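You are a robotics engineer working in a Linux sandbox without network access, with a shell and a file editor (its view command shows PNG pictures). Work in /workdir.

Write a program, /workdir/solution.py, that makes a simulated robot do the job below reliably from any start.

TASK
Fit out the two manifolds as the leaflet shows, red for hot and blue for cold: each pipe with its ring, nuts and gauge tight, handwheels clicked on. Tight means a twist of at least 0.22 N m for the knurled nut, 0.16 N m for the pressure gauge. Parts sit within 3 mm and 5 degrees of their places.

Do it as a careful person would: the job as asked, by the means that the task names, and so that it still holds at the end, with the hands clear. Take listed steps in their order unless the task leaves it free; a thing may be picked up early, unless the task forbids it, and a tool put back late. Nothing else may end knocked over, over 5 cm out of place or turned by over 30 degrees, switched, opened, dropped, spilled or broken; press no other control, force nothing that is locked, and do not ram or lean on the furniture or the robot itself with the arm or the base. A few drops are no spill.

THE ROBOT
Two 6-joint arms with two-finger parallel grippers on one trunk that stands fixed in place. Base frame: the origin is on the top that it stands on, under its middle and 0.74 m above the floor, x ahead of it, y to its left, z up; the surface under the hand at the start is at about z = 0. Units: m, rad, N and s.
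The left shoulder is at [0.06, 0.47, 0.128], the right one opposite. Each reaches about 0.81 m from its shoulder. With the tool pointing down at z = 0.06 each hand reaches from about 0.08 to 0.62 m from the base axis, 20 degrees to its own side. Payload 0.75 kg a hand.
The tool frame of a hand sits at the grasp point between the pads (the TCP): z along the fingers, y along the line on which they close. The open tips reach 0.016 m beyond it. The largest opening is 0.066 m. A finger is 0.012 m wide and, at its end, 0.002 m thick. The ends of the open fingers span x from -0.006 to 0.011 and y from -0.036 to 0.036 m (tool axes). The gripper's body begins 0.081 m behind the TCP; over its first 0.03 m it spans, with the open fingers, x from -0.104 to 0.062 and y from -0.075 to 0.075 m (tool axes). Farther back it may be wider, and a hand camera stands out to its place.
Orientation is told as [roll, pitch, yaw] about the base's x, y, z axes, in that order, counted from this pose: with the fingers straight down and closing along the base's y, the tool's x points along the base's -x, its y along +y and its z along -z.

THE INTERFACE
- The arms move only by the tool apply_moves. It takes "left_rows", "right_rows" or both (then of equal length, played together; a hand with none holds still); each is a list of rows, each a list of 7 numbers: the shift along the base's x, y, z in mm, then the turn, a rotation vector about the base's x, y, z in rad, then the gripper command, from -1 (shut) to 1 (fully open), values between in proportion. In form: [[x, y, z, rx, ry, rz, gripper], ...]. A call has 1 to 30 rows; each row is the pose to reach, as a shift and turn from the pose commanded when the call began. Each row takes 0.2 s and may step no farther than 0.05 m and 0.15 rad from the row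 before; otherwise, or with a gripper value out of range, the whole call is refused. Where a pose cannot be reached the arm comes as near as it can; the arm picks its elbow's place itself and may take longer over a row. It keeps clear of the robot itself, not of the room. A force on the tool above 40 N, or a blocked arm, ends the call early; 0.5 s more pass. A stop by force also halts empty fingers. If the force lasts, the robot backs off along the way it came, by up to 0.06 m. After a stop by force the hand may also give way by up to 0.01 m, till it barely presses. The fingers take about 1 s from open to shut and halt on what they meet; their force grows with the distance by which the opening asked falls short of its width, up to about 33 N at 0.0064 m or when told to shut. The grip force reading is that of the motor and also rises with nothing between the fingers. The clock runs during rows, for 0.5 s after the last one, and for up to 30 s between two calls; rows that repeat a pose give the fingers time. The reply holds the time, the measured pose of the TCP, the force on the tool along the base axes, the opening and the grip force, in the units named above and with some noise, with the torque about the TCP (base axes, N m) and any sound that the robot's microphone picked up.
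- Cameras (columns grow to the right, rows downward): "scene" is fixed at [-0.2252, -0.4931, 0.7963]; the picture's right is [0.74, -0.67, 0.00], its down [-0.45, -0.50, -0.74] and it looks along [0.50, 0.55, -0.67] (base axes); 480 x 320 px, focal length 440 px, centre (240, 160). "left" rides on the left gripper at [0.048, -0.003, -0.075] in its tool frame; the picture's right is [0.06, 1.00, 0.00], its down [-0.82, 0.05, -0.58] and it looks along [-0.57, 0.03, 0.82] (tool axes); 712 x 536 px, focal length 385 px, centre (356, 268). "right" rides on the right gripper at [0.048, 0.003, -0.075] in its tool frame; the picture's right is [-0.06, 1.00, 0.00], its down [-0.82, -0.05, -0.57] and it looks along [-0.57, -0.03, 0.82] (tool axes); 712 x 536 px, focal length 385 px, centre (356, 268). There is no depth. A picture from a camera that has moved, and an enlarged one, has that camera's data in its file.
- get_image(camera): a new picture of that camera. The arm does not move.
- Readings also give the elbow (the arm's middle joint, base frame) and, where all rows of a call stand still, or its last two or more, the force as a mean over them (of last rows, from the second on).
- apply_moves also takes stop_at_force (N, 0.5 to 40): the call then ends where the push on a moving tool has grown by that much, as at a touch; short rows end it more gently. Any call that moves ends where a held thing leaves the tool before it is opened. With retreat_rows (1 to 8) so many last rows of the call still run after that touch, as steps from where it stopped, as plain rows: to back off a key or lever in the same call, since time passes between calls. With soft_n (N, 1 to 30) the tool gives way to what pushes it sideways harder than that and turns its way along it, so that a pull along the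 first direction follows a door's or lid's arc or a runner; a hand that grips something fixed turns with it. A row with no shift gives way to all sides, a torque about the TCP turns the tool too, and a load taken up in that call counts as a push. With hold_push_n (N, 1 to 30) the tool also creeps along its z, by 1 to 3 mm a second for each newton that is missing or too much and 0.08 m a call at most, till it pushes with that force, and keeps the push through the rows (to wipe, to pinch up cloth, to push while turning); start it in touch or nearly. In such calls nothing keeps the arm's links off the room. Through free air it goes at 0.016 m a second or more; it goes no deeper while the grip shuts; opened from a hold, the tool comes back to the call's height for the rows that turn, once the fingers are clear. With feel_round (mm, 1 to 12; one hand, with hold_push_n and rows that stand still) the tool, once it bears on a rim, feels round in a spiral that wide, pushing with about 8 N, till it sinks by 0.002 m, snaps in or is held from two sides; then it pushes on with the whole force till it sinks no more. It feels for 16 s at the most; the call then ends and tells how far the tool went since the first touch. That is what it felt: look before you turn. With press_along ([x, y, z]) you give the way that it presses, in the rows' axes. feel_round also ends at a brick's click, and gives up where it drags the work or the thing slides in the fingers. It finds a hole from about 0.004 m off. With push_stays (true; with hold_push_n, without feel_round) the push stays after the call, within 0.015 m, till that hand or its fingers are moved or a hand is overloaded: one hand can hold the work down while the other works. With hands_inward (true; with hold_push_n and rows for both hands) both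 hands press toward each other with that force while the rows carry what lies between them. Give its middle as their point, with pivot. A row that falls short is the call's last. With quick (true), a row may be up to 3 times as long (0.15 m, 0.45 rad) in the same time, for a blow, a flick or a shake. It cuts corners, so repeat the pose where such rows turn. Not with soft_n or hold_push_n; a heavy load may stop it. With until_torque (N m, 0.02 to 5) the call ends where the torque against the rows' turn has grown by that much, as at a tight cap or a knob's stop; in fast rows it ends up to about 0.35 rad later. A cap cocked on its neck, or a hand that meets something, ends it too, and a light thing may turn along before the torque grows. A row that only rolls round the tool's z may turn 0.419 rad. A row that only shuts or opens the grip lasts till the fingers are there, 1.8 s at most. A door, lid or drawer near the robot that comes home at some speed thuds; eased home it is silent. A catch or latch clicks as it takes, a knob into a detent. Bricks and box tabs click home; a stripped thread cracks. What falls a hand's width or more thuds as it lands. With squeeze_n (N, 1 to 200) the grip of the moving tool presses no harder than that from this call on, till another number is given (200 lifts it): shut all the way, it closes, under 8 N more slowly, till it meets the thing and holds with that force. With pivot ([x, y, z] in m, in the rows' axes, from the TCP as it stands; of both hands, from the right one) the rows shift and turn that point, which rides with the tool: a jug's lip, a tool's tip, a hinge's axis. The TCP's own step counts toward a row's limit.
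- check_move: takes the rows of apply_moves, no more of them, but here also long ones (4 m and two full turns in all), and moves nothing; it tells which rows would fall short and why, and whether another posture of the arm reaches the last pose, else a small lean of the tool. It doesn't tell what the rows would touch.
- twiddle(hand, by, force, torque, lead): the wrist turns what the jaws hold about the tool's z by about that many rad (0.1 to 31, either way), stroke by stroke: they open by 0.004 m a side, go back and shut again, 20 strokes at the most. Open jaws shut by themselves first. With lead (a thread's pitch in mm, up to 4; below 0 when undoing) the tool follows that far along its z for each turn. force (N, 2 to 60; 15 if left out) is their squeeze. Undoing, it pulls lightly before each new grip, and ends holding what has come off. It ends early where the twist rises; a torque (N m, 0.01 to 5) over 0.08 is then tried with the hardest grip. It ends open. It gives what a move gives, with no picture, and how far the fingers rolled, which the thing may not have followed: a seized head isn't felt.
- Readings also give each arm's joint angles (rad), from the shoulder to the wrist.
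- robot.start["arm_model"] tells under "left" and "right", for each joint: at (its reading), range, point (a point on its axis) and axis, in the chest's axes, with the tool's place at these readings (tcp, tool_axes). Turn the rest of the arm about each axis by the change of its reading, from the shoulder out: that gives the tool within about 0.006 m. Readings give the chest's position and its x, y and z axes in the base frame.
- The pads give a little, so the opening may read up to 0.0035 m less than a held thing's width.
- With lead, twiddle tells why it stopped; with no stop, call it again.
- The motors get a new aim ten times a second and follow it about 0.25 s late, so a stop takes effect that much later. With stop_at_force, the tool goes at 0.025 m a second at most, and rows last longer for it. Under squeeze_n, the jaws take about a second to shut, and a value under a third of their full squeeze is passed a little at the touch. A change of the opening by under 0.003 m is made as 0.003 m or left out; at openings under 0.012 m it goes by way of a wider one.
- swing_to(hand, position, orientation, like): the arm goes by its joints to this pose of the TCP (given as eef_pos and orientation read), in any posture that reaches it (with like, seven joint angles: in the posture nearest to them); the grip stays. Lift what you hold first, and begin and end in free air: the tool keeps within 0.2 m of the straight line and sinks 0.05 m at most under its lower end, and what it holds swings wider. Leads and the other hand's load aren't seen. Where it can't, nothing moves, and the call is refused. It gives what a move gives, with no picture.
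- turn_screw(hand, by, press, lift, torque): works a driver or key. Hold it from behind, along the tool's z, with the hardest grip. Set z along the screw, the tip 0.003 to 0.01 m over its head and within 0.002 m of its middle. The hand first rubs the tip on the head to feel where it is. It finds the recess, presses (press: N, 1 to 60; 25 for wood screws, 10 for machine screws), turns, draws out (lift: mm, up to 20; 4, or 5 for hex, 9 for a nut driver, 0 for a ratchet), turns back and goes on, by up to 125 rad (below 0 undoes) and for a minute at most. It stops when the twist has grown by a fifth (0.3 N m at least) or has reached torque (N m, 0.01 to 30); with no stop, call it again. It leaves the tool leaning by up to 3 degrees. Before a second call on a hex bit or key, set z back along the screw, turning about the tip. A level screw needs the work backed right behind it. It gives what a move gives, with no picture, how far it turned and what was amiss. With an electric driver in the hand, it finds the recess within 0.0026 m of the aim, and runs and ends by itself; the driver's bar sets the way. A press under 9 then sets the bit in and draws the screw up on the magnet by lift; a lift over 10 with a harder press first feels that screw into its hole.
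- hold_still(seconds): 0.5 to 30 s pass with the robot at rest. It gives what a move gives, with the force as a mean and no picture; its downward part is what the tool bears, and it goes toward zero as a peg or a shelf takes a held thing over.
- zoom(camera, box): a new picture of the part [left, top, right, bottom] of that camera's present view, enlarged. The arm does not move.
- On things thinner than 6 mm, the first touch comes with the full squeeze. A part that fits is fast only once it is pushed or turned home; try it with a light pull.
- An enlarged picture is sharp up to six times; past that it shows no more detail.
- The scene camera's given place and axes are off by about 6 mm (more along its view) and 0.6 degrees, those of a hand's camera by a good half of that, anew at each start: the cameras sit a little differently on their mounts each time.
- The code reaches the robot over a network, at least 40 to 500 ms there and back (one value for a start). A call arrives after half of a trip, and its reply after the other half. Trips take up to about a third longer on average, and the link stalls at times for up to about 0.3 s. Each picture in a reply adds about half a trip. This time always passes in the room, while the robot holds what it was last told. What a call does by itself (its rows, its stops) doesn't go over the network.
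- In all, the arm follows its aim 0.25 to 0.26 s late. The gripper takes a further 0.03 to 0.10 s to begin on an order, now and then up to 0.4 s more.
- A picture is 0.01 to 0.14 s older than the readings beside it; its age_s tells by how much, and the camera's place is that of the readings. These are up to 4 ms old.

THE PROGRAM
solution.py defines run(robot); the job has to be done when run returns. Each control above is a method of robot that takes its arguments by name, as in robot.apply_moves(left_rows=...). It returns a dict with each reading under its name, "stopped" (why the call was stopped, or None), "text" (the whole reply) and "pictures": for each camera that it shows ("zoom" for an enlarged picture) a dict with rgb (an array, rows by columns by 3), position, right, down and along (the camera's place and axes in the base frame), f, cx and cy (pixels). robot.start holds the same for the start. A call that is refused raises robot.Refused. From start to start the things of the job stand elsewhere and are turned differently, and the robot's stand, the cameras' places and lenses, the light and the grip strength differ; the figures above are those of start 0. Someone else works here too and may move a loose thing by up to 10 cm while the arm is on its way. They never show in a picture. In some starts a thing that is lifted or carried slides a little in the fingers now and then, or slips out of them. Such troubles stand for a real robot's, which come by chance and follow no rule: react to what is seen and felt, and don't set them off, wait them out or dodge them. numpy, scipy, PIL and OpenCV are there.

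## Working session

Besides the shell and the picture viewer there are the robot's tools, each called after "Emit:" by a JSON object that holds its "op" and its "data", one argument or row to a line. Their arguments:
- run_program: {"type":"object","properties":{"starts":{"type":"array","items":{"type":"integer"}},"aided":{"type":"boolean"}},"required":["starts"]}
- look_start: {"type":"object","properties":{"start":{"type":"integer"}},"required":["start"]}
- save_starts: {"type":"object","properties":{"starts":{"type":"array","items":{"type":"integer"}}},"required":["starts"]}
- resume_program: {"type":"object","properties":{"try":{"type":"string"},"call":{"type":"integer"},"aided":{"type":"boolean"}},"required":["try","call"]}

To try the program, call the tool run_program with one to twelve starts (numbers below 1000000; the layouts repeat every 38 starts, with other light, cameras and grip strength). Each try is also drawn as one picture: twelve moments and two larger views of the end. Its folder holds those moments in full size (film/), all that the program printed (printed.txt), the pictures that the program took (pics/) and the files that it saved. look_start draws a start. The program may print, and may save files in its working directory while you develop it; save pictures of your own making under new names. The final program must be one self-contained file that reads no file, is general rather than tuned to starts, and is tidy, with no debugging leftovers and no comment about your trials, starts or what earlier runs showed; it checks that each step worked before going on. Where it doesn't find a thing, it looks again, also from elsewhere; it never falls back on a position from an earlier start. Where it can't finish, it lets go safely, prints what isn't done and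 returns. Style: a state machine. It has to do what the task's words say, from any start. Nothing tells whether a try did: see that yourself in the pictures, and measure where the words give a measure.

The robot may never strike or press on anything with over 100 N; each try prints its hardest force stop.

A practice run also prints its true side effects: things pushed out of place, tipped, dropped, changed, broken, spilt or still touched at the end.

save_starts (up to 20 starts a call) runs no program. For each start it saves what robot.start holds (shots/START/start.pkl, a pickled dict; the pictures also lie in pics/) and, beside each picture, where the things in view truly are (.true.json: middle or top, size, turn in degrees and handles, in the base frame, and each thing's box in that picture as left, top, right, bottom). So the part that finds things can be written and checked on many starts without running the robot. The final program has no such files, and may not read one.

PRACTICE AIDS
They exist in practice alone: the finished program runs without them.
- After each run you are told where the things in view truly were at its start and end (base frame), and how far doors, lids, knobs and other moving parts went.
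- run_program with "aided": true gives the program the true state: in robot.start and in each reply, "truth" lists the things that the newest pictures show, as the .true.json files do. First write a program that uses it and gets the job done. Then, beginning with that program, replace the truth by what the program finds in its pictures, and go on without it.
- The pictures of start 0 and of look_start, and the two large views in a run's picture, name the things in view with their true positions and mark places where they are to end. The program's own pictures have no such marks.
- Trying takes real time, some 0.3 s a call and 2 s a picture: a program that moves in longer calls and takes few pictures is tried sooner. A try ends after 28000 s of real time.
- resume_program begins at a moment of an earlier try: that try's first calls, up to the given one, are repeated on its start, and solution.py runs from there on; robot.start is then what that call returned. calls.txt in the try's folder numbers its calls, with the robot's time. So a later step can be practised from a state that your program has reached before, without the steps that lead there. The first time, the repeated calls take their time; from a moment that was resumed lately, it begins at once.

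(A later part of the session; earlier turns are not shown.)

```bash
cd /workdir; cat src/10_geometry.py src/20_vision.py
```

```text
"""Fits out the two manifolds: pipes, rings, nuts, handwheels and last the gauge.

The hand cameras find the manifold plate, which also serves to calibrate the arms, and then the loose parts.
A state machine brings each part to its seat and checks it there. Lengths are in m, angles in rad, forces in N.
"""
import functools
import itertools

import cv2
import numpy as np
from scipy.spatial.transform import Rotation

MM = 0.001
X, Y, Z = np.eye(3)
DOWN = np.diag([-1.0, 1.0, -1.0])


# ---------------------------------------------------------------- geometry

def norm(v):
    return np.linalg.norm(v, axis=-1)


def unit(v):
    return v / (norm(v)[..., None] + 1e-12)


def wrap(angle):
    return (angle + np.pi) % (2 * np.pi) - np.pi


def about_z(angle):
    c, s = np.cos(angle), np.sin(angle)
    return np.array([[c, -s, 0], [s, c, 0], [0, 0, 1]])


def about_y(angle):
    c, s = np.cos(angle), np.sin(angle)
    return np.array([[c, 0, s], [0, 1, 0], [-s, 0, c]])


def turn(vector):
    return Rotation.from_rotvec(vector).as_matrix()


def rotvec(matrix):
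    return Rotation.from_matrix(matrix).as_rotvec()


def pose(axes=np.eye(3), at=(0, 0, 0)):
    T = np.eye(4)
    T[:3, :3], T[:3, 3] = axes, at
    return T


def inverse(T):
    return pose(T[:3, :3].T, -T[:3, :3].T @ T[:3, 3])


def carry(T, points):
    return np.asarray(points) @ T[:3, :3].T + T[:3, 3]


def shifted(T, by):
    return pose(T[:3, :3], T[:3, 3] + by)


def nudge(step):
    """The pose that a shift and a rotation vector, six numbers in all, stand for."""
    return pose(turn(step[3:]), step[:3])


def gap(A, B):
    """The nudge that leads from pose A to pose B, in A's axes."""
    T = inverse(A) @ B
    return np.r_[T[:3, 3], rotvec(T[:3, :3])]


def lever(T):
    """Turns a nudge of a frame that lies at T into the same motion, told as a nudge of the outer frame."""
    R = T[:3, :3]
    return np.block([[R, np.cross(T[:3, 3], R.T).T], [np.zeros((3, 3)), R]])


def lean(axis):
    return np.arccos(np.clip(axis[2], -1, 1))


def align(a, b):
    """The smallest rotation that takes direction a to direction b."""
    axis = np.cross(a, b) + 1e-9 * np.cross(a, (0.3, 0.5, 0.8))
    return turn(unit(axis * 1e6) * np.arccos(np.clip(a @ b, -1, 1)))


def grid(*ranges):
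    return np.stack(np.meshgrid(*ranges, indexing='ij'), -1).reshape(-1, len(ranges))


# ---------------------------------------------------------------- shapes and pictures

BLUE, RED, GOLD, LIGHT, DARK, GREY, COPPER, ANY = range(8)
ROUGH = 8  # added to an edge's colour: good for finding a thing, but not for measuring where it is


def hues(rgb):
    """How much there is of each of the colours BLUE to COPPER, nearly whatever the light's strength."""
    r, g, b = np.moveaxis(rgb, -1, 0)
    total = r + g + b + 25
    light = 0.3 * np.log(total)
    blue, red = (b - r) / total, (r - g) / total
    return np.stack([blue, red, 1.5 * (g - b) / total, light, -light, -1.5 * abs(blue), 1.5 * red])


def label(rgb):
    """For each pixel, a bit for each colour that it clearly has."""
    blue, red, gold, light, _, grey, _ = hues(cv2.GaussianBlur(rgb, (0, 0), 0.7))
    light = np.exp((light - np.median(light[:180:4, ::4])) / 0.3)
    plain = grey > -0.08
    marks = [blue > 0.1, (red > 0.25) & (gold < 0.11), (gold > 0.19) & (red < 0.13), plain & (light > 0.95),
             light < 0.5 + 0.3 * plain, plain & (light > 0.4), (red > 0.115) & (gold > 0.07) & (gold > 0.3 * red)]
    return sum(mark.astype(np.uint8) << bit for bit, mark in enumerate(marks))


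def hidden(points, eye, rods, slack=0.4 * MM):
    """Which of the points the solid rods (end, end, radius) hide from the eye."""
    covered = np.zeros(len(points), bool)
    rays = eye - points
    for a, b, radius in rods:
        length = norm(b - a)
        axis = (b - a) / length
        height, climb = (points - a) @ axis, rays @ axis + 1e-12
        off, drift = points - a - height[:, None] * axis, rays - climb[:, None] * axis
        enter, leave = (slack - height) / climb, (length - slack - height) / climb
        first, last = np.maximum(np.minimum(enter, leave), 0), np.minimum(np.maximum(enter, leave), 1)
        nearest = np.clip(-(off * drift).sum(1) / ((drift * drift).sum(1) + 1e-12), first, last)
        covered |= (first < last) & (norm(off + nearest[:, None] * drift) < radius - slack)
    return covered


class Shape:
    """A thing's edges, as rows: place, tangent, the way to the side with less of a colour, and that colour.

    'blur' is how far to each side of an edge the colours are sure to be those of the thing and of its background.
    """

    def __init__(self, blur=0.8 * MM):
        self.blur = blur
        self.fixed, self.sides, self.rims, self.rods = np.zeros((0, 10)), [], [], []

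    @staticmethod
    def rows(places, tangents, outward, colour):
        return np.c_[places, np.broadcast_to(tangents, places.shape), np.broadcast_to(outward, places.shape),
                     np.full(len(places), colour)]

    def line(self, a, b, outward, colour, count):
        places = np.linspace(a, b, 2 * count + 1)[1::2]
        self.fixed = np.r_[self.fixed, self.rows(places, unit(np.subtract(b, a)), outward, colour)]

    def circle(self, centre, axis, radius, colour, count, outward=(1, 0)):
        """The outward direction is given as its parts along the radius and along the axis."""
        angles = (np.arange(count) + 0.5) * 2 * np.pi / count
        radial = np.c_[np.cos(angles), np.sin(angles), 0 * angles] @ align(Z, axis).T
        self.fixed = np.r_[self.fixed, self.rows(centre + radius * radial, np.cross(axis, radial),
                                                 outward[0] * radial + outward[1] * axis, colour)]

    def panel(self, x0, x1, y0, y1, z, colour, spacing):
        corners = np.array([(x0, y0, z), (x1, y0, z), (x1, y1, z), (x0, y1, z)])
        for a, b in zip(corners, np.roll(corners, -1, 0)):
            self.line(a, b, np.cross(unit(b - a), Z), colour, int(norm(b - a) / spacing))

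    def flanks(self, a, b, radius, colour, count):
        self.sides.append((np.array(a, float), np.array(b, float), radius, colour, count))

    def outline(self, low, high, radius, colour, count, bore=False):
        """What stands out against the background of a cylinder along z, or of a bore through one."""
        angles = (np.arange(count) + 0.5) * 2 * np.pi / count
        radial = np.c_[np.cos(angles), np.sin(angles), 0 * angles]
        for z, other in ((low, high), (high, low)):
            self.rims.append((radius * radial + z * Z, -radial if bore else radial, other - z, colour, bore))
        if not bore:
            self.flanks(low * Z, high * Z, radius, colour, int(count * (high - low) / (2 * np.pi * radius)) + 1)

    def rod(self, a, b, radius):
        self.rods.append((np.array(a, float), np.array(b, float), radius))

    def edges(self, eye, rods=()):
        """The edge points that show from the eye."""
        found = [self.fixed]
        for a, b, radius, colour, count in self.sides:
            axis = unit(b - a)
            toward = eye - a - axis * ((eye - a) @ axis)
            near = min(radius / (norm(toward) + 1e-9), 1)
            for side in (1, -1):
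                out = near * unit(toward) + side * np.sqrt(1 - near * near) * np.cross(axis, unit(toward))
                found.append(self.rows(np.linspace(a, b, 2 * count + 1)[1::2] + radius * out, axis, out, colour))
        for places, walls, depth, colour, bore in self.rims:
            face, rays = -np.sign(depth) * Z, eye - places
            shown = (rays @ face > 0) != ((rays * walls).sum(1) > 0)
            if bore and rays[0] @ face < 0:
                shown &= norm((places + rays * depth / rays[:, 2:])[:, :2]) < norm(places[0, :2])
            found.append(self.rows(places, np.cross(Z, walls), walls + face, colour)[shown])
        found = np.vstack(found)
        return found[~hidden(found[:, :3], eye, self.rods + list(rods))]


def moved_rods(T, rods):
    return [(carry(T, a), carry(T, b), radius) for a, b, radius in rods]


class Fit:
    """A shape's pose in the camera, what the picture tells of it, and the share of its edges that were found."""

    def __init__(self, T, certainty, found, expected):
        self.T, self.certainty, self.found, self.share = T, certainty, found, found / max(expected, 1)


class View:
    """One picture. 'free' marks the pixels that the fingers leave open."""

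    def __init__(self, picture, balance=1.0):
        self.raw, self.balance = np.asarray(picture['rgb'], np.uint8), np.float32(balance)
        self.labels = label(self.rgb)
        self.f, self.centre = picture['f'], np.array([picture['cx'], picture['cy']]) - 0.5
        axes = np.array([picture['right'], picture['down'], picture['along']]).T
        self.given = pose(Rotation.from_matrix(axes).as_matrix(), picture['position'])
        self.free = np.ones(self.raw.shape[:2], np.uint8)

    @property
    def rgb(self):
        return self.raw * self.balance

    def pixel(self, points):
        return points[..., :2] / np.maximum(points[..., 2:], 1e-3) * self.f + self.centre

    def ray(self, pixels):
        return np.concatenate([(pixels - self.centre) / self.f, np.ones(np.shape(pixels)[:-1] + (1,))], -1)

    @staticmethod
    def sample(image, pixels):
        """The image's values at the nearest pixels; zero outside it."""
        u, v = np.moveaxis(np.round(np.clip(pixels, -9, 9999)).astype(int), -1, 0)
        height, width = image.shape[:2]
        inside = (u > 2) & (u < width - 3) & (v > 2) & (v < height - 3)
        values = image[v.clip(0, height - 1), u.clip(0, width - 1)]
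        return values * (inside if image.ndim == 2 else inside[..., None])

    def sees(self, pixels):
        return self.sample(self.free, pixels) > 0

    def project(self, T, edges):
        """Camera points, pixels and outward normals in the picture of edges whose frame lies at T."""
        points = carry(T, edges[:, :3])
        pixels = self.pixel(points)
        along, out = (self.pixel(points + 1e-4 * edges[:, k:k + 3] @ T[:3, :3].T) - pixels for k in (3, 6))
        normals = unit(np.c_[along[:, 1], -along[:, 0]])
        return points, pixels, normals * np.where((normals * out).sum(1) < 0, -1, 1)[:, None]

    def probe(self, pixels, normals, colours, reach):
        """For each pixel, the offset along its normal of the best edge of its colour, and that edge's strength."""
        steps = np.arange(-np.ceil(reach) - 3, reach + 3.01, 0.5)
        places = pixels[:, None] + steps[:, None] * normals[:, None]
        aside = np.c_[-normals[:, 1], normals[:, 0]][:, None]
        lanes = np.vstack([places + k * aside for k in (-1.2, 0, 1.2)]).astype(np.float32)
        strips = cv2.remap(self.rgb, lanes, None, cv2.INTER_LINEAR, borderMode=cv2.BORDER_REPLICATE)
        strips = strips.reshape(3, len(pixels), -1, 3).mean(0)
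        levels = hues(strips)
        drops = levels[..., 3:-7] - levels[..., 7:-3]
        drops = np.concatenate([drops, np.sqrt((drops[:4] ** 2).sum(0))[None]])
        rows = np.arange(len(pixels))
        drop = drops[colours.astype(int), rows]
        peaks = np.zeros_like(drop)
        peaks[:, 1:-1] = drop[:, 1:-1] * ((drop[:, 1:-1] >= drop[:, :-2]) & (drop[:, 1:-1] > drop[:, 2:]))
        best = np.argmax(np.minimum(peaks, 0.1 + 0.3 * peaks) * np.exp(-(steps[5:-5] / reach) ** 2), 1)
        window = strips[rows[:, None], best[:, None] + np.arange(11)]
        before = window[:, :3].mean(1, keepdims=True)
        change = window[:, 8:].mean(1, keepdims=True) - before
        passed = ((window[:, 3:8] - before) * change).sum(-1) / ((change ** 2).sum(-1) + 1e-6)
        return steps[best + 5] + 1.25 - 0.5 * passed.clip(-0.1, 1.1).sum(1), peaks[rows, best]

    def fit(self, shape, T, spread, reaches=(8, 6, 4, 3, 2, 2), rods=(), start=None):
        """Fits a shape that is thought to lie at T in the camera. The columns of 'spread' are its likely nudges."""
        z = np.zeros(spread.shape[1]) if start is None else start
        for reach in reaches:
            now = T @ nudge(spread @ z)
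            edges = shape.edges(inverse(now)[:3, 3], rods)
            edges = edges[edges[:, 9] < ROUGH]
            points, pixels, normals = self.project(now, edges)
            seen = self.sees(pixels) & (points[:, 2] > 0.02)
            if seen.sum() < 6:
                return Fit(T, np.zeros((6, 6)), 0, 0)
            edges, points, normals = edges[seen], points[seen], normals[seen]
            offsets, strengths = self.probe(pixels[seen], normals, edges[:, 9], reach)
            weights = np.clip(strengths / 0.06 - 0.4, 0, 1) / (1 + (offsets / (0.3 * reach)) ** 2)
            slopes = np.c_[normals, -(normals * points[:, :2]).sum(1) / points[:, 2]] * self.f / points[:, 2:]
            slopes = slopes @ now[:3, :3]
            J = np.c_[slopes, np.cross(edges[:, :3], slopes)]
            certainty = J.T @ (J * weights[:, None])
            z = z + np.linalg.solve(spread.T @ certainty @ spread + np.eye(len(z)),
                                    1.2 * (spread.T @ (J.T @ (weights * offsets)) - z))
        return Fit(T @ nudge(spread @ z), certainty, ((abs(offsets) < 1.2) & (strengths > 0.035)).sum(), len(edges))

    def best_fit(self, shape, T, spread, rods=(), enough=0.75):
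        """Fits from T, and from nudges along the spread's first two columns, until enough of the shape is found."""
        best = Fit(T, np.zeros((6, 6)), 0, 0)
        for steps in sorted(grid(*[np.arange(-2, 3) * 0.8] * 2), key=norm)[:21]:
            fit = self.fit(shape, T, spread, rods=rods, start=np.r_[steps, np.zeros(spread.shape[1] - 2)])
            best = max(best, fit, key=lambda each: each.share)
            if best.share > enough:
                break
        return best

    def paint(self, colour):
        """A map of the pixels that clearly have that colour."""
        return (self.labels >> colour) & self.free

    def match(self, shape, T, shifts, rods=()):
        """For the shape at T, and so shifted in the camera: how many of its edges show, and part their colour."""
        edges = shape.edges(inverse(T)[:3, 3], rods)
        edges = edges[edges[:, 9] != ANY]
        points, _, normals = self.project(T, edges)
        pixels = self.pixel(points + shifts[:, None])
        step = normals * (1 + shape.blur * self.f / T[2, 3])
        colours = edges[:, 9].astype(int) % ROUGH
        inner, outer = (self.sample(self.labels, pixels + side * step) >> colours for side in (-1, 1))
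        shown = self.sees(pixels)
        return shown.sum(1), (shown & (inner & ~outer & 1)).sum(1)
```

```bash
cd /workdir; cat src/30_fixture.py src/35_parts.py
```

```text
# ---------------------------------------------------------------- the plate with its manifolds, in its own frame

PLATE_HALF, PLATE_TOP = (0.095, 0.16), 0.012
TUBE_X, TUBE_Z, TUBE_RADIUS = {BLUE: -0.046, RED: 0.046}, 0.0424, 0.0157
TUBE_END, BANDS = {BLUE: -0.135, RED: -0.07}, {BLUE: (0.066, -0.076), RED: (0.066, -0.058)}
LABELS = {BLUE: (-0.091, -0.075, -0.027, 0.023), RED: (0.0383, 0.0543, -0.142, -0.092)}
PORT_Y, PORT_TOP = (0.03, -0.035), 0.0789
STEM_Y, STEM_TOP = 0.1, 0.0934
NIPPLE_Y, NIPPLE_TOP = -0.115, 0.0784


def manifold_shape():
    shape = Shape()
    shape.panel(-PLATE_HALF[0], PLATE_HALF[0], -PLATE_HALF[1], PLATE_HALF[1], PLATE_TOP, GREY, 8 * MM)
    for colour, x in TUBE_X.items():
        def on_tube(y, z=TUBE_Z):
            return np.array([x, y, z])

        shape.panel(*LABELS[colour], PLATE_TOP, colour, 4 * MM)
        shape.rod(on_tube(TUBE_END[colour] - 0.012), on_tube(0.125), TUBE_RADIUS)
        shape.rod(on_tube(0.123), on_tube(0.136), 0.021)
        shape.rod(on_tube(0.13), on_tube(0.16), 0.0107)
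        shape.flanks(on_tube(0.138), on_tube(0.156), 0.0107, RED, 4)
        stops = (0.127, *BANDS[colour], TUBE_END[colour] - 0.009)
        for high, low in zip(stops, stops[1:]):
            if high - low > 0.03:
                shape.flanks(on_tube(high - 0.009), on_tube(low + 0.009), TUBE_RADIUS, GOLD, int((high - low) / 0.006))
        for y, side in itertools.product(BANDS[colour], (1, -1)):
            shape.circle(on_tube(y + side * 0.00725), Y, 0.0159, colour, 24, (0, side))
        for y in PORT_Y:
            shape.circle(on_tube(y, PORT_TOP), Z, 0.0083, DARK, 24)
            shape.rod(on_tube(y), on_tube(y, PORT_TOP), 0.012)
        shape.circle(on_tube(STEM_Y, STEM_TOP), Z, 0.0034, ANY, 12)
        shape.rod(on_tube(STEM_Y), on_tube(STEM_Y, 0.074), 0.016)
        shape.rod(on_tube(STEM_Y), on_tube(STEM_Y, STEM_TOP), 0.0045)
    nipple = np.array([TUBE_X[BLUE], NIPPLE_Y, NIPPLE_TOP])
    shape.circle(nipple, Z, 0.0053, ANY, 16)
    shape.rod(nipple - 0.03 * Z, nipple - 0.008 * Z, 0.011)
    shape.rod(nipple - 0.03 * Z, nipple, 0.0055)
    return shape


def manifold_patches():
    """Places on the plate that have a telling colour."""
    patches = {GOLD: np.vstack([grid([x], np.linspace(TUBE_END[colour], 0.125, 9), [TUBE_Z])
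                                for colour, x in TUBE_X.items()])}
    for colour, x in TUBE_X.items():
        x0, x1, y0, y1 = LABELS[colour]
        patches[colour] = np.r_[grid([x - 0.006, x + 0.006], BANDS[colour], [TUBE_Z + 0.008]),
                                grid([(x0 + x1) / 2], [y0 + 0.01, y1 - 0.01], [PLATE_TOP])]
    return patches


MANIFOLDS, PATCHES = manifold_shape(), manifold_patches()


class ColourMatch:
    """Rates poses of the plate by how near its coloured patches come to pixels of their colours."""

    def __init__(self, view):
        self.view = view
        self.distances = {colour: cv2.distanceTransform(1 - view.paint(colour), cv2.DIST_L2, 3)
                          for colour in PATCHES}

    def rate(self, axes, origins, blur):
        total = 0
        for colour, places in PATCHES.items():
            pixels = self.view.pixel(np.einsum('nij,pj->npi', axes, places) + origins[:, None])
            near = 1 / (1 + (self.view.sample(self.distances[colour], pixels) / blur) ** 2)
            total = total + np.where(self.view.sees(pixels), near, 0.3).mean(1) / len(PATCHES)
        return total

    def anywhere(self, table, count=3):
        """The best few poses on the table, whose frame lies at 'table' in the camera."""
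        places = grid(np.arange(0.1, 0.7, 0.012), np.arange(-0.7, 0.7, 0.012), [0])
        yaws = np.arange(0, 2 * np.pi, np.pi / 24)
        rates = np.array([self.rate((table[:3, :3] @ about_z(yaw))[None], carry(table, places), 14) for yaw in yaws])
        return [table @ pose(about_z(yaws[k]), places[rates[k].argmax()]) for k in np.argsort(-rates.max(1))[:count]]

    def refine(self, T, spread):
        """Homes in on the best mix of the spread's nudges by drawing ever narrower samples."""
        random = np.random.default_rng(0)
        mean, cover = np.zeros(6), np.eye(6) * 2
        for blur in np.geomspace(20, 2, 14):
            z = random.multivariate_normal(mean, cover, 600)
            steps = z @ spread.T
            rates = self.rate(T[:3, :3] @ turn(steps[:, 3:]), carry(T, steps[:, :3]), blur) - 0.002 * norm(z) ** 2
            best = z[np.argsort(-rates)[:50]]
            mean, cover = best.mean(0), 0.3 * cover + 0.9 * np.cov(best.T)
        return mean


# ---------------------------------------------------------------- the loose parts, about their middles, z up

def pipe_shape(colour):
    shape = Shape()
    shape.outline(-0.0393, 0.0393, 0.008, colour, 16)
    shape.rod(-0.04 * Z, 0.04 * Z, 0.0076)
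    for end in (1, -1):
        shape.circle(0.04 * end * Z, Z, 0.0058, DARK, 20)
    return shape


def ring_shape():
    shape = Shape()
    shape.outline(-0.0045, 0.0045, 0.0112, COPPER, 48)
    shape.outline(-0.004, 0.004, 0.0084, COPPER, 24, bore=True)
    return shape


def nut_shape():
    shape = Shape()
    shape.rod(-0.0125 * Z, 0.0125 * Z, 0.0142)
    shape.rod(-0.0106 * Z, 0.01 * Z, 0.0165)
    shape.circle(0.0125 * Z, Z, 0.01475, GREY + ROUGH, 28)
    shape.circle(0.0125 * Z, Z, 0.0086, GREY + ROUGH, 28, (-1, 0))
    for z, radius in ((0.0127, 0.00863), (0.0127, 0.01445), (0.01, 0.0165), (-0.0106, 0.0165)):
        shape.circle(z * Z, Z, radius, ANY, 28)
    return shape


def wheel_shape(colour):
    shape = Shape(1.5 * MM)
    shape.rod(-0.0095 * Z, 0.0095 * Z, 0.019)
    shape.outline(-0.0085, 0.0075, 0.021, colour, 32)
    shape.circle(0.0097 * Z, Z, 0.00702, colour, 32, (-1, 0))
    return shape


def gauge_shape():
    shape = Shape(3.5 * MM)
    shape.rod(-0.001 * Z, 0.019 * Z, 0.0245)
    shape.rod(-0.019 * Z, 0 * Z, 0.011)
    shape.circle(0.0205 * Z, Z, 0.025, LIGHT + ROUGH, 48)
    shape.circle(0.0205 * Z, Z, 0.02505, ANY, 48)
    shape.circle(0.0204 * Z, Z, 0.0218, ANY, 40)
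    shape.circle(-0.0009 * Z, Z, 0.02475, DARK, 32, (1, -1))
    shape.flanks(0 * Z, 0.015 * Z, 0.025, DARK, 4)
    shape.outline(-0.019, -0.003, 0.0115, GOLD, 16)
    return shape


class Kind:
    """A kind of part. 'face' is how far up its axis its telling colour lies and 'pinch' how far up it is held.

    'width' is the opening that the gripper reads when it holds one. 'rests' are the ways it can lie, as its axis's
    lean and its middle's height; the first is the upright one. A 'two_way' part is the same either end up.
    """

    def __init__(self, name, colour, shape, radius, half, face, pinch, width, rests, two_way=False):
        self.name, self.colour, self.shape, self.radius, self.half = name, colour, shape, radius, half
        self.face, self.pinch, self.width, self.two_way = face, pinch, width, two_way
        self.rests = [(np.radians(angle), height) for angle, height in rests]
        self.opening = min(width + 0.016, FULL_OPENING)


FULL_OPENING = 0.066
NAMES = {RED: 'red', BLUE: 'blue'}
PIPES = {colour: Kind(f'{name} pipe', colour, pipe_shape(colour), 0.008, 0.04, 0.01, 0.014, 0.0144,
                      [(0, 0.044), (90, 0.008)], two_way=True) for colour, name in NAMES.items()}
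WHEELS = {colour: Kind(f'{name} handwheel', colour, wheel_shape(colour), 0.022, 0.0095, 0.003, 0.001, 0.041,
                       [(0, 0.0095)]) for colour, name in NAMES.items()}
RING = Kind('ring', COPPER, ring_shape(), 0.0112, 0.0045, 0, 0.002, 0.021, [(0, 0.0045), (90, 0.0112)], two_way=True)
NUT = Kind('nut', GREY, nut_shape(), 0.0165, 0.0125, 0.0125, -0.002, 0.0315, [(0, 0.0125)])
GAUGE = Kind('gauge', LIGHT, gauge_shape(), 0.025, 0.019, 0.019, 0.005, 0.0485, [(0, 0.019), (54, 0.021)])


class Seat:
    """Where on the plate a part goes.

    The heights are those of the part's foot: where it meets the seat, where it may catch on its way down,
    where it lands and where it is home. 'twist' is the torque to read when a threaded part is tight,
    and 'tips' the fingertips' height while they turn it.
    """

    def __init__(self, kind, manifold, y, meets, catches, lands, home, twist=0.0):
        self.kind, self.manifold, self.place = kind, manifold, (TUBE_X[manifold], y)
        self.meets, self.catches, self.lands, self.home, self.twist = meets, catches, lands, home, twist
        self.on_pipe, self.clicks = kind in (RING, NUT), kind in WHEELS.values()
        self.tips = lands + kind.half + kind.pinch - 0.004
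        self.rise, self.aside = meets - lands + 0.015, (kind.radius + 0.016) * self.on_pipe
        self.name = f'{kind.name} on the {"hot" if manifold == RED else "cold"} manifold'


PORTS = list(itertools.product((RED, BLUE), PORT_Y[::-1]))
SEATS = ([Seat(PIPES[colour], colour, y, 0.08, 0.08, 0.06, 0.06) for colour, y in PORTS]
         + [Seat(RING, colour, y, 0.14, 0.14, 0.08, 0.08) for colour, y in PORTS]
         + [Seat(NUT, colour, y, 0.14, 0.124, 0.075, 0.0697, twist=0.37) for colour, y in PORTS]
         + [Seat(WHEELS[colour], colour, STEM_Y, 0.094, 0.094, 0.081, 0.08) for colour in (RED, BLUE)]
         + [Seat(GAUGE, BLUE, NIPPLE_Y, 0.079, 0.079, 0.073, 0.068, twist=0.29)])
```

```bash
cd /workdir; cat src/40_arm.py src/50_survey.py
```

```text
# ---------------------------------------------------------------- arms

FINGER_TIP = np.array([[9, 0, 15.56], [-1.48, -0.09, 15.54]]) * MM
FINGER_INNER = np.array([[-1.48, -0.09, 15.54], [-23.12, 6.01, -43.45]]) * MM
FINGER_OUTER = np.array([[7.84, 1.64, 17.37], [15.97, 18.78, -22.67]]) * MM
FINGER_TINT = np.array([1.055, 1, 0.97])
BASE_RADIUS, TURRET_RADIUS, MAST_RADIUS = 0.105, 0.065, 0.052


class Halt(Exception):
    """A move did not get to its end."""


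class HandCamera:
    """Knows where the camera sits on its gripper, and its colour cast; the fingers in a picture tell both."""

    def __init__(self, sign, picture, tool, opening):
        view = View(picture)
        self.given = pose(tool[:3, :3].T @ view.given[:3, :3], (0.048, -0.00285 * sign, -0.0754))
        self.given_shift = view.given[:3, 3] - (tool @ self.given)[:3, 3]
        right, along = unit(np.array([0.06 * sign, 0.998, 0])), unit(np.array([-0.574, 0.0345 * sign, 0.818]))
        axes = Rotation.from_matrix(np.array([right, np.cross(along, right), along]).T).as_matrix()
        self.mount = self.measure_mount(view, inverse(pose(axes, self.given[:3, 3])), opening)
        self.mask_fingers(view, opening)
        self.sample = view
        fingers = view.rgb[:330][cv2.erode(1 - view.free, np.ones((25, 25), np.uint8))[:330] > 0].mean(0)
        self.balance = FINGER_TINT * fingers[1] / fingers

    @staticmethod
    def measure_mount(view, tool, opening):
        fingers = Shape()
        for side in (1, -1):
            for edge, outward, count, ends in ((FINGER_TIP, Y * side, 8, (0.15, 0.85)),
                                               (FINGER_INNER, Y * side, 30, (0.03, 1)), (FINGER_OUTER, -X, 30, (0.04, 1))):
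                a, b = (edge + Y * opening / 2) * (1, side, 1)
                fingers.line(a + ends[0] * (b - a), a + ends[1] * (b - a), outward, LIGHT, count)
        points, _, normals = view.project(tool, fingers.fixed)
        light = cv2.GaussianBlur(np.log(view.rgb.sum(2) + 25), (0, 0), 1.5)
        slopes = np.dstack([cv2.Sobel(light, -1, 1, 0), cv2.Sobel(light, -1, 0, 1)]) / 8
        shifts = grid(*[np.arange(-7, 7.1, 0.7) * MM] * 3)
        pixels = view.pixel(points + (shifts @ tool[:3, :3].T)[:, None])
        best = shifts[np.clip(-(view.sample(slopes, pixels) * normals).sum(-1), -0.05, 0.1).sum(1).argmax()]
        spread = lever(inverse(tool)) @ np.diag([5 * MM] * 3 + [0.01] * 3)
        start = np.linalg.solve(spread, np.r_[best, 0, 0, 0])
        return inverse(view.fit(fingers, tool, spread, (5, 4, 3, 2, 2, 2, 2), start=start).T)

    def read_tool(self, view):
        """The tool's pose as the motors read it when the picture was taken."""
        return shifted(view.given, -self.given_shift) @ inverse(self.given)

    def mask_fingers(self, view, opening):
        shoulder = FINGER_OUTER[0] + 0.7 * (FINGER_OUTER[1] - FINGER_OUTER[0])
        root = FINGER_INNER[0] + 1.3 * (FINGER_INNER[1] - FINGER_INNER[0])
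        outline = np.array([root, *FINGER_TIP[::-1], FINGER_OUTER[0], shoulder, shoulder + 0.2 * Y, root + 0.2 * Y])
        for side in (1, -1):
            pixels = view.pixel(carry(inverse(self.mount), (outline + Y * opening / 2) * (1, side, 1)))
            cv2.fillPoly(view.free, [np.round(pixels).astype(np.int32)], 0)
        view.free = cv2.erode(view.free, np.ones((9, 9), np.uint8))


class Arm:
    """One arm. Poses are true ones; joint angles are as read, mirrored so that both arms have the same formulas.

    'errors' holds what the readings miss: six joint offsets, the sag of four joints and the shoulder's shift.
    'aim' is the commanded joint angles. Weight and friction leave each joint off its aim by a lag: one when its
    angle rises and one when it falls, each growing with the joint's load.
    """
    ERROR_SPREAD = np.array([0.025, 0.03, 0.03, 0.06, 0.06, 0.06, 0.05, 0.08, 0.15, 0.15, 0.003, 0.003, 0.003])
    LOW, HIGH = np.array([-2.9, -1.7, 0.25, -1.3, 0.2, -2.92]), np.array([2.9, 1.12, 3.0, 1.3, 2.12, 2.92])
    LAGS = np.array([[-3.2, 0, -2.8, -2.8, -3.7, -3.8], [3, 34.4, 14.7, 3.5, 4, 3.5]]) / 1000
    LAGS_PER_LOAD = np.array([[0, 31, 0, 65, 50, 0], [0, 81, 0, 65, 45, 0]]) / 1000

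    def __init__(self, robot, side):
        self.robot, self.side, self.sign = robot, side, 1 if side == 'left' else -1
        model, chest = robot.start['arm_model'][side], np.array(robot.start['chest position'])
        points, at = np.array(model['point']) + chest, model['at']
        self.shoulder, upper = points[1], points[3] - points[1]
        self.lengths = norm(upper), norm(points[5] - points[3]), norm(model['tcp'] + chest - points[5])
        self.crook = np.arctan2(upper @ about_z(at[0] * np.sign(model['axis'][0][2]))[:, 0], upper[2]) - at[1]
        self.errors, self.slack, self.slack_at = np.zeros(13), np.zeros(6), np.zeros(6)
        self.grip, self.doubt = 1.0, np.zeros(6)
        self.take(robot.start)
        self.aim = self.q.copy()
        self.camera = HandCamera(self.sign, robot.start['pictures'][side], self.forward(self.q), self.opening)

    # -- kinematics

    def chain(self, q):
        """Each joint's place and axis, and the tool's pose."""
        heading = about_z(q[0])
        forearm = heading @ about_y(q[1] + q[2])
        rolled = forearm @ about_z(q[3])
        axes = rolled @ about_y(q[4]) @ about_z(q[5])
        elbow = self.shoulder + self.lengths[0] * (heading @ about_y(q[1] + self.crook))[:, 2]
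        wrist = elbow + self.lengths[1] * forearm[:, 2]
        return (np.array([self.shoulder, self.shoulder, elbow, wrist, wrist, wrist]),
                np.array([Z, heading[:, 1], heading[:, 1], forearm[:, 2], rolled[:, 1], axes[:, 2]]),
                pose(axes, wrist + self.lengths[2] * axes[:, 2]))

    def forward(self, q):
        return self.chain(q)[2]

    def backward(self, T):
        upper, fore, hand = self.lengths
        wrist = T[:3, 3] - hand * T[:3, 2] - self.shoulder
        bend = np.arccos(np.clip((wrist @ wrist - upper ** 2 - fore ** 2) / (2 * upper * fore), -1, 1))
        rise = np.arctan2(norm(wrist[:2]), wrist[2]) - np.arctan2(fore * np.sin(bend), upper + fore * np.cos(bend))
        heading = np.arctan2(wrist[1], wrist[0])
        W = (about_z(heading) @ about_y(rise + bend)).T @ T[:3, :3]
        flip = 1 if W[0, 2] >= 0 else -1
        return np.array([heading, rise - self.crook, bend + self.crook, np.arctan2(flip * W[1, 2], flip * W[0, 2]),
                         flip * np.arccos(np.clip(W[2, 2], -1, 1)), np.arctan2(flip * W[2, 1], -flip * W[2, 0])])

    def loads(self, q):
        """For each joint, the lever of the weight that it bears, less its usual value."""
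        places, axes, tool = self.chain(q)
        masses = places[3] + np.outer([0.3, 0.4, 1, 1], carry(tool, (-0.01, 0, -0.1)) - places[3])
        return np.r_[0, (np.cross(masses - places[1:5], -Z) * axes[1:5]).sum(1) - (0.35, 0.25, 0, 0), 0]

    def modelled(self, q):
        """The tool's pose by the error model, and how each of the errors nudges it."""
        loads = self.loads(q)
        places, axes, tool = self.chain(q + self.errors[:6] + np.r_[0, self.errors[6:10], 0] * loads)
        turns = np.c_[np.cross(axes, tool[:3, 3] - places) @ tool[:3, :3], axes @ tool[:3, :3]]
        effects = np.r_[turns, turns[1:5] * loads[1:5, None], np.c_[tool[:3, :3], np.zeros((3, 3))]]
        return shifted(tool, self.errors[10:]), effects.T

    def tool(self, q=None):
        """The tool's true pose: the model's, with what the last sight of the plate nearby left unexplained."""
        q = self.q if q is None else q
        return self.modelled(q)[0] @ nudge(self.slack * np.exp(-(norm(q - self.slack_at) / 0.7) ** 2))

    def joints(self, T):
        q = wanted = self.backward(T)
        for _ in range(4):
            q = q + wrap(wanted - self.backward(self.tool(q)))
        return q

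    def reaches(self, T, margin=0.0):
        q = self.backward(T) - self.errors[:6]
        return bool(np.all((q > self.LOW + margin) & (q < self.HIGH - margin))) and q[2] > self.crook + 0.3 + margin

    # -- motion

    def take(self, reply):
        axes = Rotation.from_euler('xyz', reply[self.side + '_orientation']).as_matrix() @ DOWN
        self.q = self.backward(pose(axes, reply[self.side + '_eef_pos']))
        self.opening, self.push = reply[self.side + '_grip_width'], reply[self.side + '_wrist_force'][2]
        self.twist = -axes[:, 2] @ reply[self.side + '_wrist_torque']
        return reply

    def band(self, q):
        """How far each joint comes to rest from its aim when it rises and when it falls."""
        return self.LAGS + self.LAGS_PER_LOAD * self.loads(q)

    def anchor(self):
        """Commands the pose of the start outright, so that the aim is known from then on."""
        start = {name: self.robot.start[f'{self.side}_{name}'] for name in ('eef_pos', 'orientation', 'joint angles')}
        try:
            self.take(self.robot.swing_to(hand=self.side, position=start['eef_pos'], orientation=start['orientation'],
                                          like=start['joint angles']))
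        except self.robot.Refused:
            self.lose_aim()

    def lose_aim(self):
        self.aim = self.q - self.band(self.q).mean(0)
        self.doubt = self.doubt + np.array([0.008, 0.02, 0.015, 0.008, 0.008, 0.008]) ** 2

    def learn(self, goal, travel):
        """A Kalman filter that corrects the aim by where the joints that moved have come to rest."""
        moved, surprise = abs(travel) > 0.015, self.q - goal
        self.doubt = self.doubt + moved * (0.0003 ** 2 + 0.1 * np.maximum(surprise ** 2 - 0.012 ** 2, 0))
        gain = moved * self.doubt / (self.doubt + 0.0035 ** 2)
        self.aim, self.doubt = self.aim + gain * surprise, self.doubt * (1 - gain)

    def steps(self, a, b):
        """The poses from one set of joint angles to the next, each within a row's limits of the one before."""
        widest, count = 0.4 if np.array_equal(a[:5], b[:5]) else 0.145, 1
        while True:
            poses = [self.forward(q) for q in np.linspace(a, b, count + 1)]
            gaps = np.array([gap(A, B) for A, B in zip(poses, poses[1:])])
            worst = max(norm(gaps[:, :3]).max() / 0.047, norm(gaps[:, 3:]).max() / widest, abs(b - a).max() / count / 0.4)
            if worst <= 1:
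                return poses[1:]
            count = int(count * worst) + 1

    def send(self, aims, **options):
        """Commands joint aims. Raises Halt at any stop but one on the torque that was asked for."""
        poses = [self.forward(self.aim)] + [T for a, b in zip([self.aim] + aims, aims) for T in self.steps(a, b)]
        for first in range(0, len(poses) - 1, 30):
            origin = poses[first]
            rows = [[*((T[:3, 3] - origin[:3, 3]) / MM).tolist(), *rotvec(T[:3, :3] @ origin[:3, :3].T).tolist(), self.grip]
                    for T in poses[first + 1:first + 31]]
            reply = self.take(self.robot.apply_moves(**{self.side + '_rows': rows}, **options))
            if reply['stopped']:
                break
        self.aim = aims[-1].copy()
        stiff = 'torque grew' in (reply['stopped'] or '')
        if 'commanded pose is now the measured one' in reply['text']:
            self.aim, self.doubt = self.q.copy(), np.zeros(6)
        elif stiff:
            self.aim[5] = self.q[5] + 0.01
        elif reply['stopped']:
            self.lose_aim()
        if reply['stopped'] and not stiff:
            raise Halt(reply['stopped'])
        return reply

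    def follow(self, path, rest=False, touch=False):
        """Moves through joint angles, aiming beyond them by the lags. With 'rest' it then takes the strain off.

        Friction best holds a joint still when it is aimed midway between its lags.
        Unless the tool may 'touch' something, where it ends is checked, and tells more about the aim.
        """
        q, aim, travel, aims = self.q, self.aim, np.zeros(6), []
        for goal in path:
            rising, falling = self.band(goal)
            step = np.where(abs(goal - q) > np.where(travel, 0.0008, 0.0013), goal - q, 0)
            aim = np.select([step > 0, step < 0, travel == 0],
                            [goal - rising, goal - falling, q - (rising + falling) / 2], aim)
            q, travel = q + step, np.where(step * travel < 0, step, travel + step)
            aims.append(aim)
        if rest:
            aims += [aim, aim, aim + (q - self.band(q).mean(0) - aim) * (0, 0.6, 0.5, 0, 0, 0)]
        reply = self.send(aims)
        if not touch:
            if norm((self.forward(q) - self.forward(self.q))[:3, 3]) > 0.03:
                self.lose_aim()
                raise Halt('the arm fell short')
            self.learn(q, travel)
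        return reply

    def relax(self):
        """Aims at where the arm is, so that it neither presses nor creeps."""
        self.send([self.q - self.band(self.q).mean(0)])

    def roll(self, angle, pace=0.39, **options):
        angles = np.linspace(self.aim[5], angle, int(abs(angle - self.aim[5]) / pace) + 2)[1:]
        return self.send([np.r_[self.aim[:5], each] for each in angles], **options)

    def straight(self, T, pace=0.03, since=None):
        """The joint path along a straight line to T, at 'pace' a row and slower at its end."""
        q = self.q if since is None else since
        start, end = self.tool(q), self.joints(T)
        count = int(max(norm(T[:3, 3] - start[:3, 3]) / pace, abs(end - q).max() / 0.13)) + 1
        shares = np.r_[np.arange(1, count), count - 0.25, count] / count
        swing = rotvec(T[:3, :3] @ start[:3, :3].T)
        return [self.joints(pose(turn(swing * share) @ start[:3, :3], start[:3, 3] + share * (T[:3, 3] - start[:3, 3])))
                for share in shares]

    def glide(self, T, pace=0.03, **options):
        return self.follow(self.straight(T, pace), **options)

    def settle(self, T, point=np.zeros(3), within=0.6 * MM, **options):
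        """Brings a point that rides with the tool to where it is with the tool at T, by a few small moves."""
        for _ in range(4):
            miss = carry(self.tool(), point) - carry(T, point)
            if norm(miss * (1, 1, 0.5)) < within:
                break
            self.glide(T, 0.01, **options)

    def ask_opening(self, opening):
        """The fingers go there during the next move."""
        self.grip = float(np.clip(2 * opening / FULL_OPENING - 1, -1, 1))

    def open(self, opening):
        self.ask_opening(opening)
        self.send([self.aim])

    def shut(self, squeeze=200):
        self.ask_opening(0)
        self.send([self.aim], squeeze_n=squeeze)

    def look(self):
        view = View(self.robot.get_image(camera=self.side)['pictures'][self.side], self.camera.balance)
        self.camera.mask_fingers(view, self.opening)
        self.q = self.backward(self.camera.read_tool(view))
        view.arm, view.q = self, self.q
        return locate(view)


def locate(view):
    """Gives a picture its 'eye', the true pose of the camera that took it, as far as that is known by now."""
    view.eye = view.arm.tool(view.q) @ view.arm.camera.mount
    return view


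# ---------------------------------------------------------------- calibration

class Calibration:
    """Finds the plate's pose and both arms' errors from every sight of the plate so far."""
    UNEXPLAINED = np.diag([0.5 * MM] * 3 + [0.002] * 3) ** 2

    def __init__(self, arms):
        self.arms, self.sights, self.place = arms, [], None
        self.spread = np.r_[0.2, 0.2, 1, np.tile(Arm.ERROR_SPREAD, len(arms))]
        self.cover = np.diag(self.spread ** 2)

    @property
    def plate(self):
        return pose(about_z(self.place[2]), (*self.place[:2], 0))

    def count(self, arm):
        return sum(sight[0] is arm for sight in self.sights)

    def predict(self, arm, q):
        """The tool's pose in the plate's frame, and how each of the unknowns nudges it."""
        tool, effects = arm.modelled(q)
        tool = inverse(self.plate) @ tool
        J = np.zeros((6, len(self.spread)))
        J[:, :3] = -lever(inverse(tool))[:, [0, 1, 5]] @ about_z(-self.place[2])
        first = 3 + 13 * self.arms.index(arm)
        J[:, first:first + 13] = effects
        return tool, J

    def solve(self):
        for _ in range(3):
            values = np.r_[0, 0, 0, np.concatenate([arm.errors for arm in self.arms])]
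            H, pull = np.diag(self.spread ** -2.0), -values / self.spread ** 2
            for arm, q, seen, certainty in self.sights:
                tool, J = self.predict(arm, q)
                miss = gap(tool, seen)
                weighed = J.T @ certainty / (1 + miss @ certainty @ miss / 40)
                H, pull = H + weighed @ J, pull + weighed @ miss
            self.cover = np.linalg.inv(H)
            step = self.cover @ pull
            self.place = self.place + step[:3]
            for k, arm in enumerate(self.arms):
                arm.errors = arm.errors + step[3 + 13 * k:16 + 13 * k]

    def doubt(self, arm, q):
        """The covariance of the tool's nudge against the plate."""
        J = self.predict(arm, q)[1]
        return J @ self.cover @ J.T + self.UNEXPLAINED

    @staticmethod
    def hunt(view, match, T, spread, rods=()):
        """Fits the plate from where its colours lie, and from places around that until a fit is good."""
        start, fits = match.refine(T, spread), []
        for shift in [(0, 0), (1, 0), (-1, 0), (0, 1), (0, -1)]:
            step = np.linalg.solve(spread, np.r_[0.008 * np.array(shift), 0, 0, 0, 0])
            fits.append(view.fit(MANIFOLDS, T, spread, (14, 10, 8, 6, 4, 4, 3, 2, 2), rods, start + step))
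            if not 0.15 < fits[-1].share < 0.6:
                break
        return max(fits, key=lambda fit: fit.found * fit.share)

    def search(self, view):
        """Looks for the plate all over a picture."""
        match, spread = ColourMatch(view), np.diag([0.015, 0.015, 0.015, 0.08, 0.08, 0.08])
        fits = [self.hunt(view, match, T, spread) for T in match.anywhere(inverse(view.eye))]
        return max(fits, key=lambda fit: fit.found * fit.share)

    def track(self, view, rods):
        """Looks for the plate where it should be."""
        tool = self.predict(view.arm, view.q)[0]
        T = inverse(tool @ view.arm.camera.mount)
        spread = 2 * lever(tool) @ np.linalg.cholesky(self.doubt(view.arm, view.q))
        fit = view.fit(MANIFOLDS, T, spread, (10, 8, 6, 4, 3, 2, 2), rods)
        if 0 < fit.share < 0.6 and self.count(view.arm) < 5:
            fit = max(fit, self.hunt(view, ColourMatch(view), T, spread, rods), key=lambda f: f.found * f.share)
        return fit

    def sight(self, view, rods=()):
        """Learns from the plate in a picture; 'rods' are what may hide it. Tells whether it was seen."""
        arm = view.arm
        fit = self.search(view) if self.place is None else self.track(view, rods)
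        if fit.share < 0.5 or fit.found < (50 if self.count(arm) else 150):
            return False
        loose = np.diag([0.01] * 3 + [0.05] * 3)
        fit = view.fit(MANIFOLDS, fit.T, loose, (2, 2, 1.5), rods)
        seen = inverse(arm.camera.mount @ fit.T)
        if self.place is None:
            plate = view.eye @ fit.T
            self.place = np.r_[plate[:2, 3], np.arctan2(plate[1, 0], plate[0, 0])]
        to_tool = lever(inverse(seen))
        cover = to_tool @ np.linalg.inv(fit.certainty / 3 + np.linalg.inv(4 * loose ** 2)) @ to_tool.T
        miss = gap(self.predict(arm, view.q)[0], seen)
        if self.count(arm) > 3 and miss @ np.linalg.solve(cover + self.doubt(arm, view.q), miss) > 100:
            return False
        certainty = np.linalg.inv(cover + self.UNEXPLAINED)
        self.sights.append((arm, view.q, seen, certainty))
        self.solve()
        arm.slack = self.UNEXPLAINED @ certainty @ gap(self.predict(arm, view.q)[0], seen)
        arm.slack_at = view.q
        locate(view)
        return True
```

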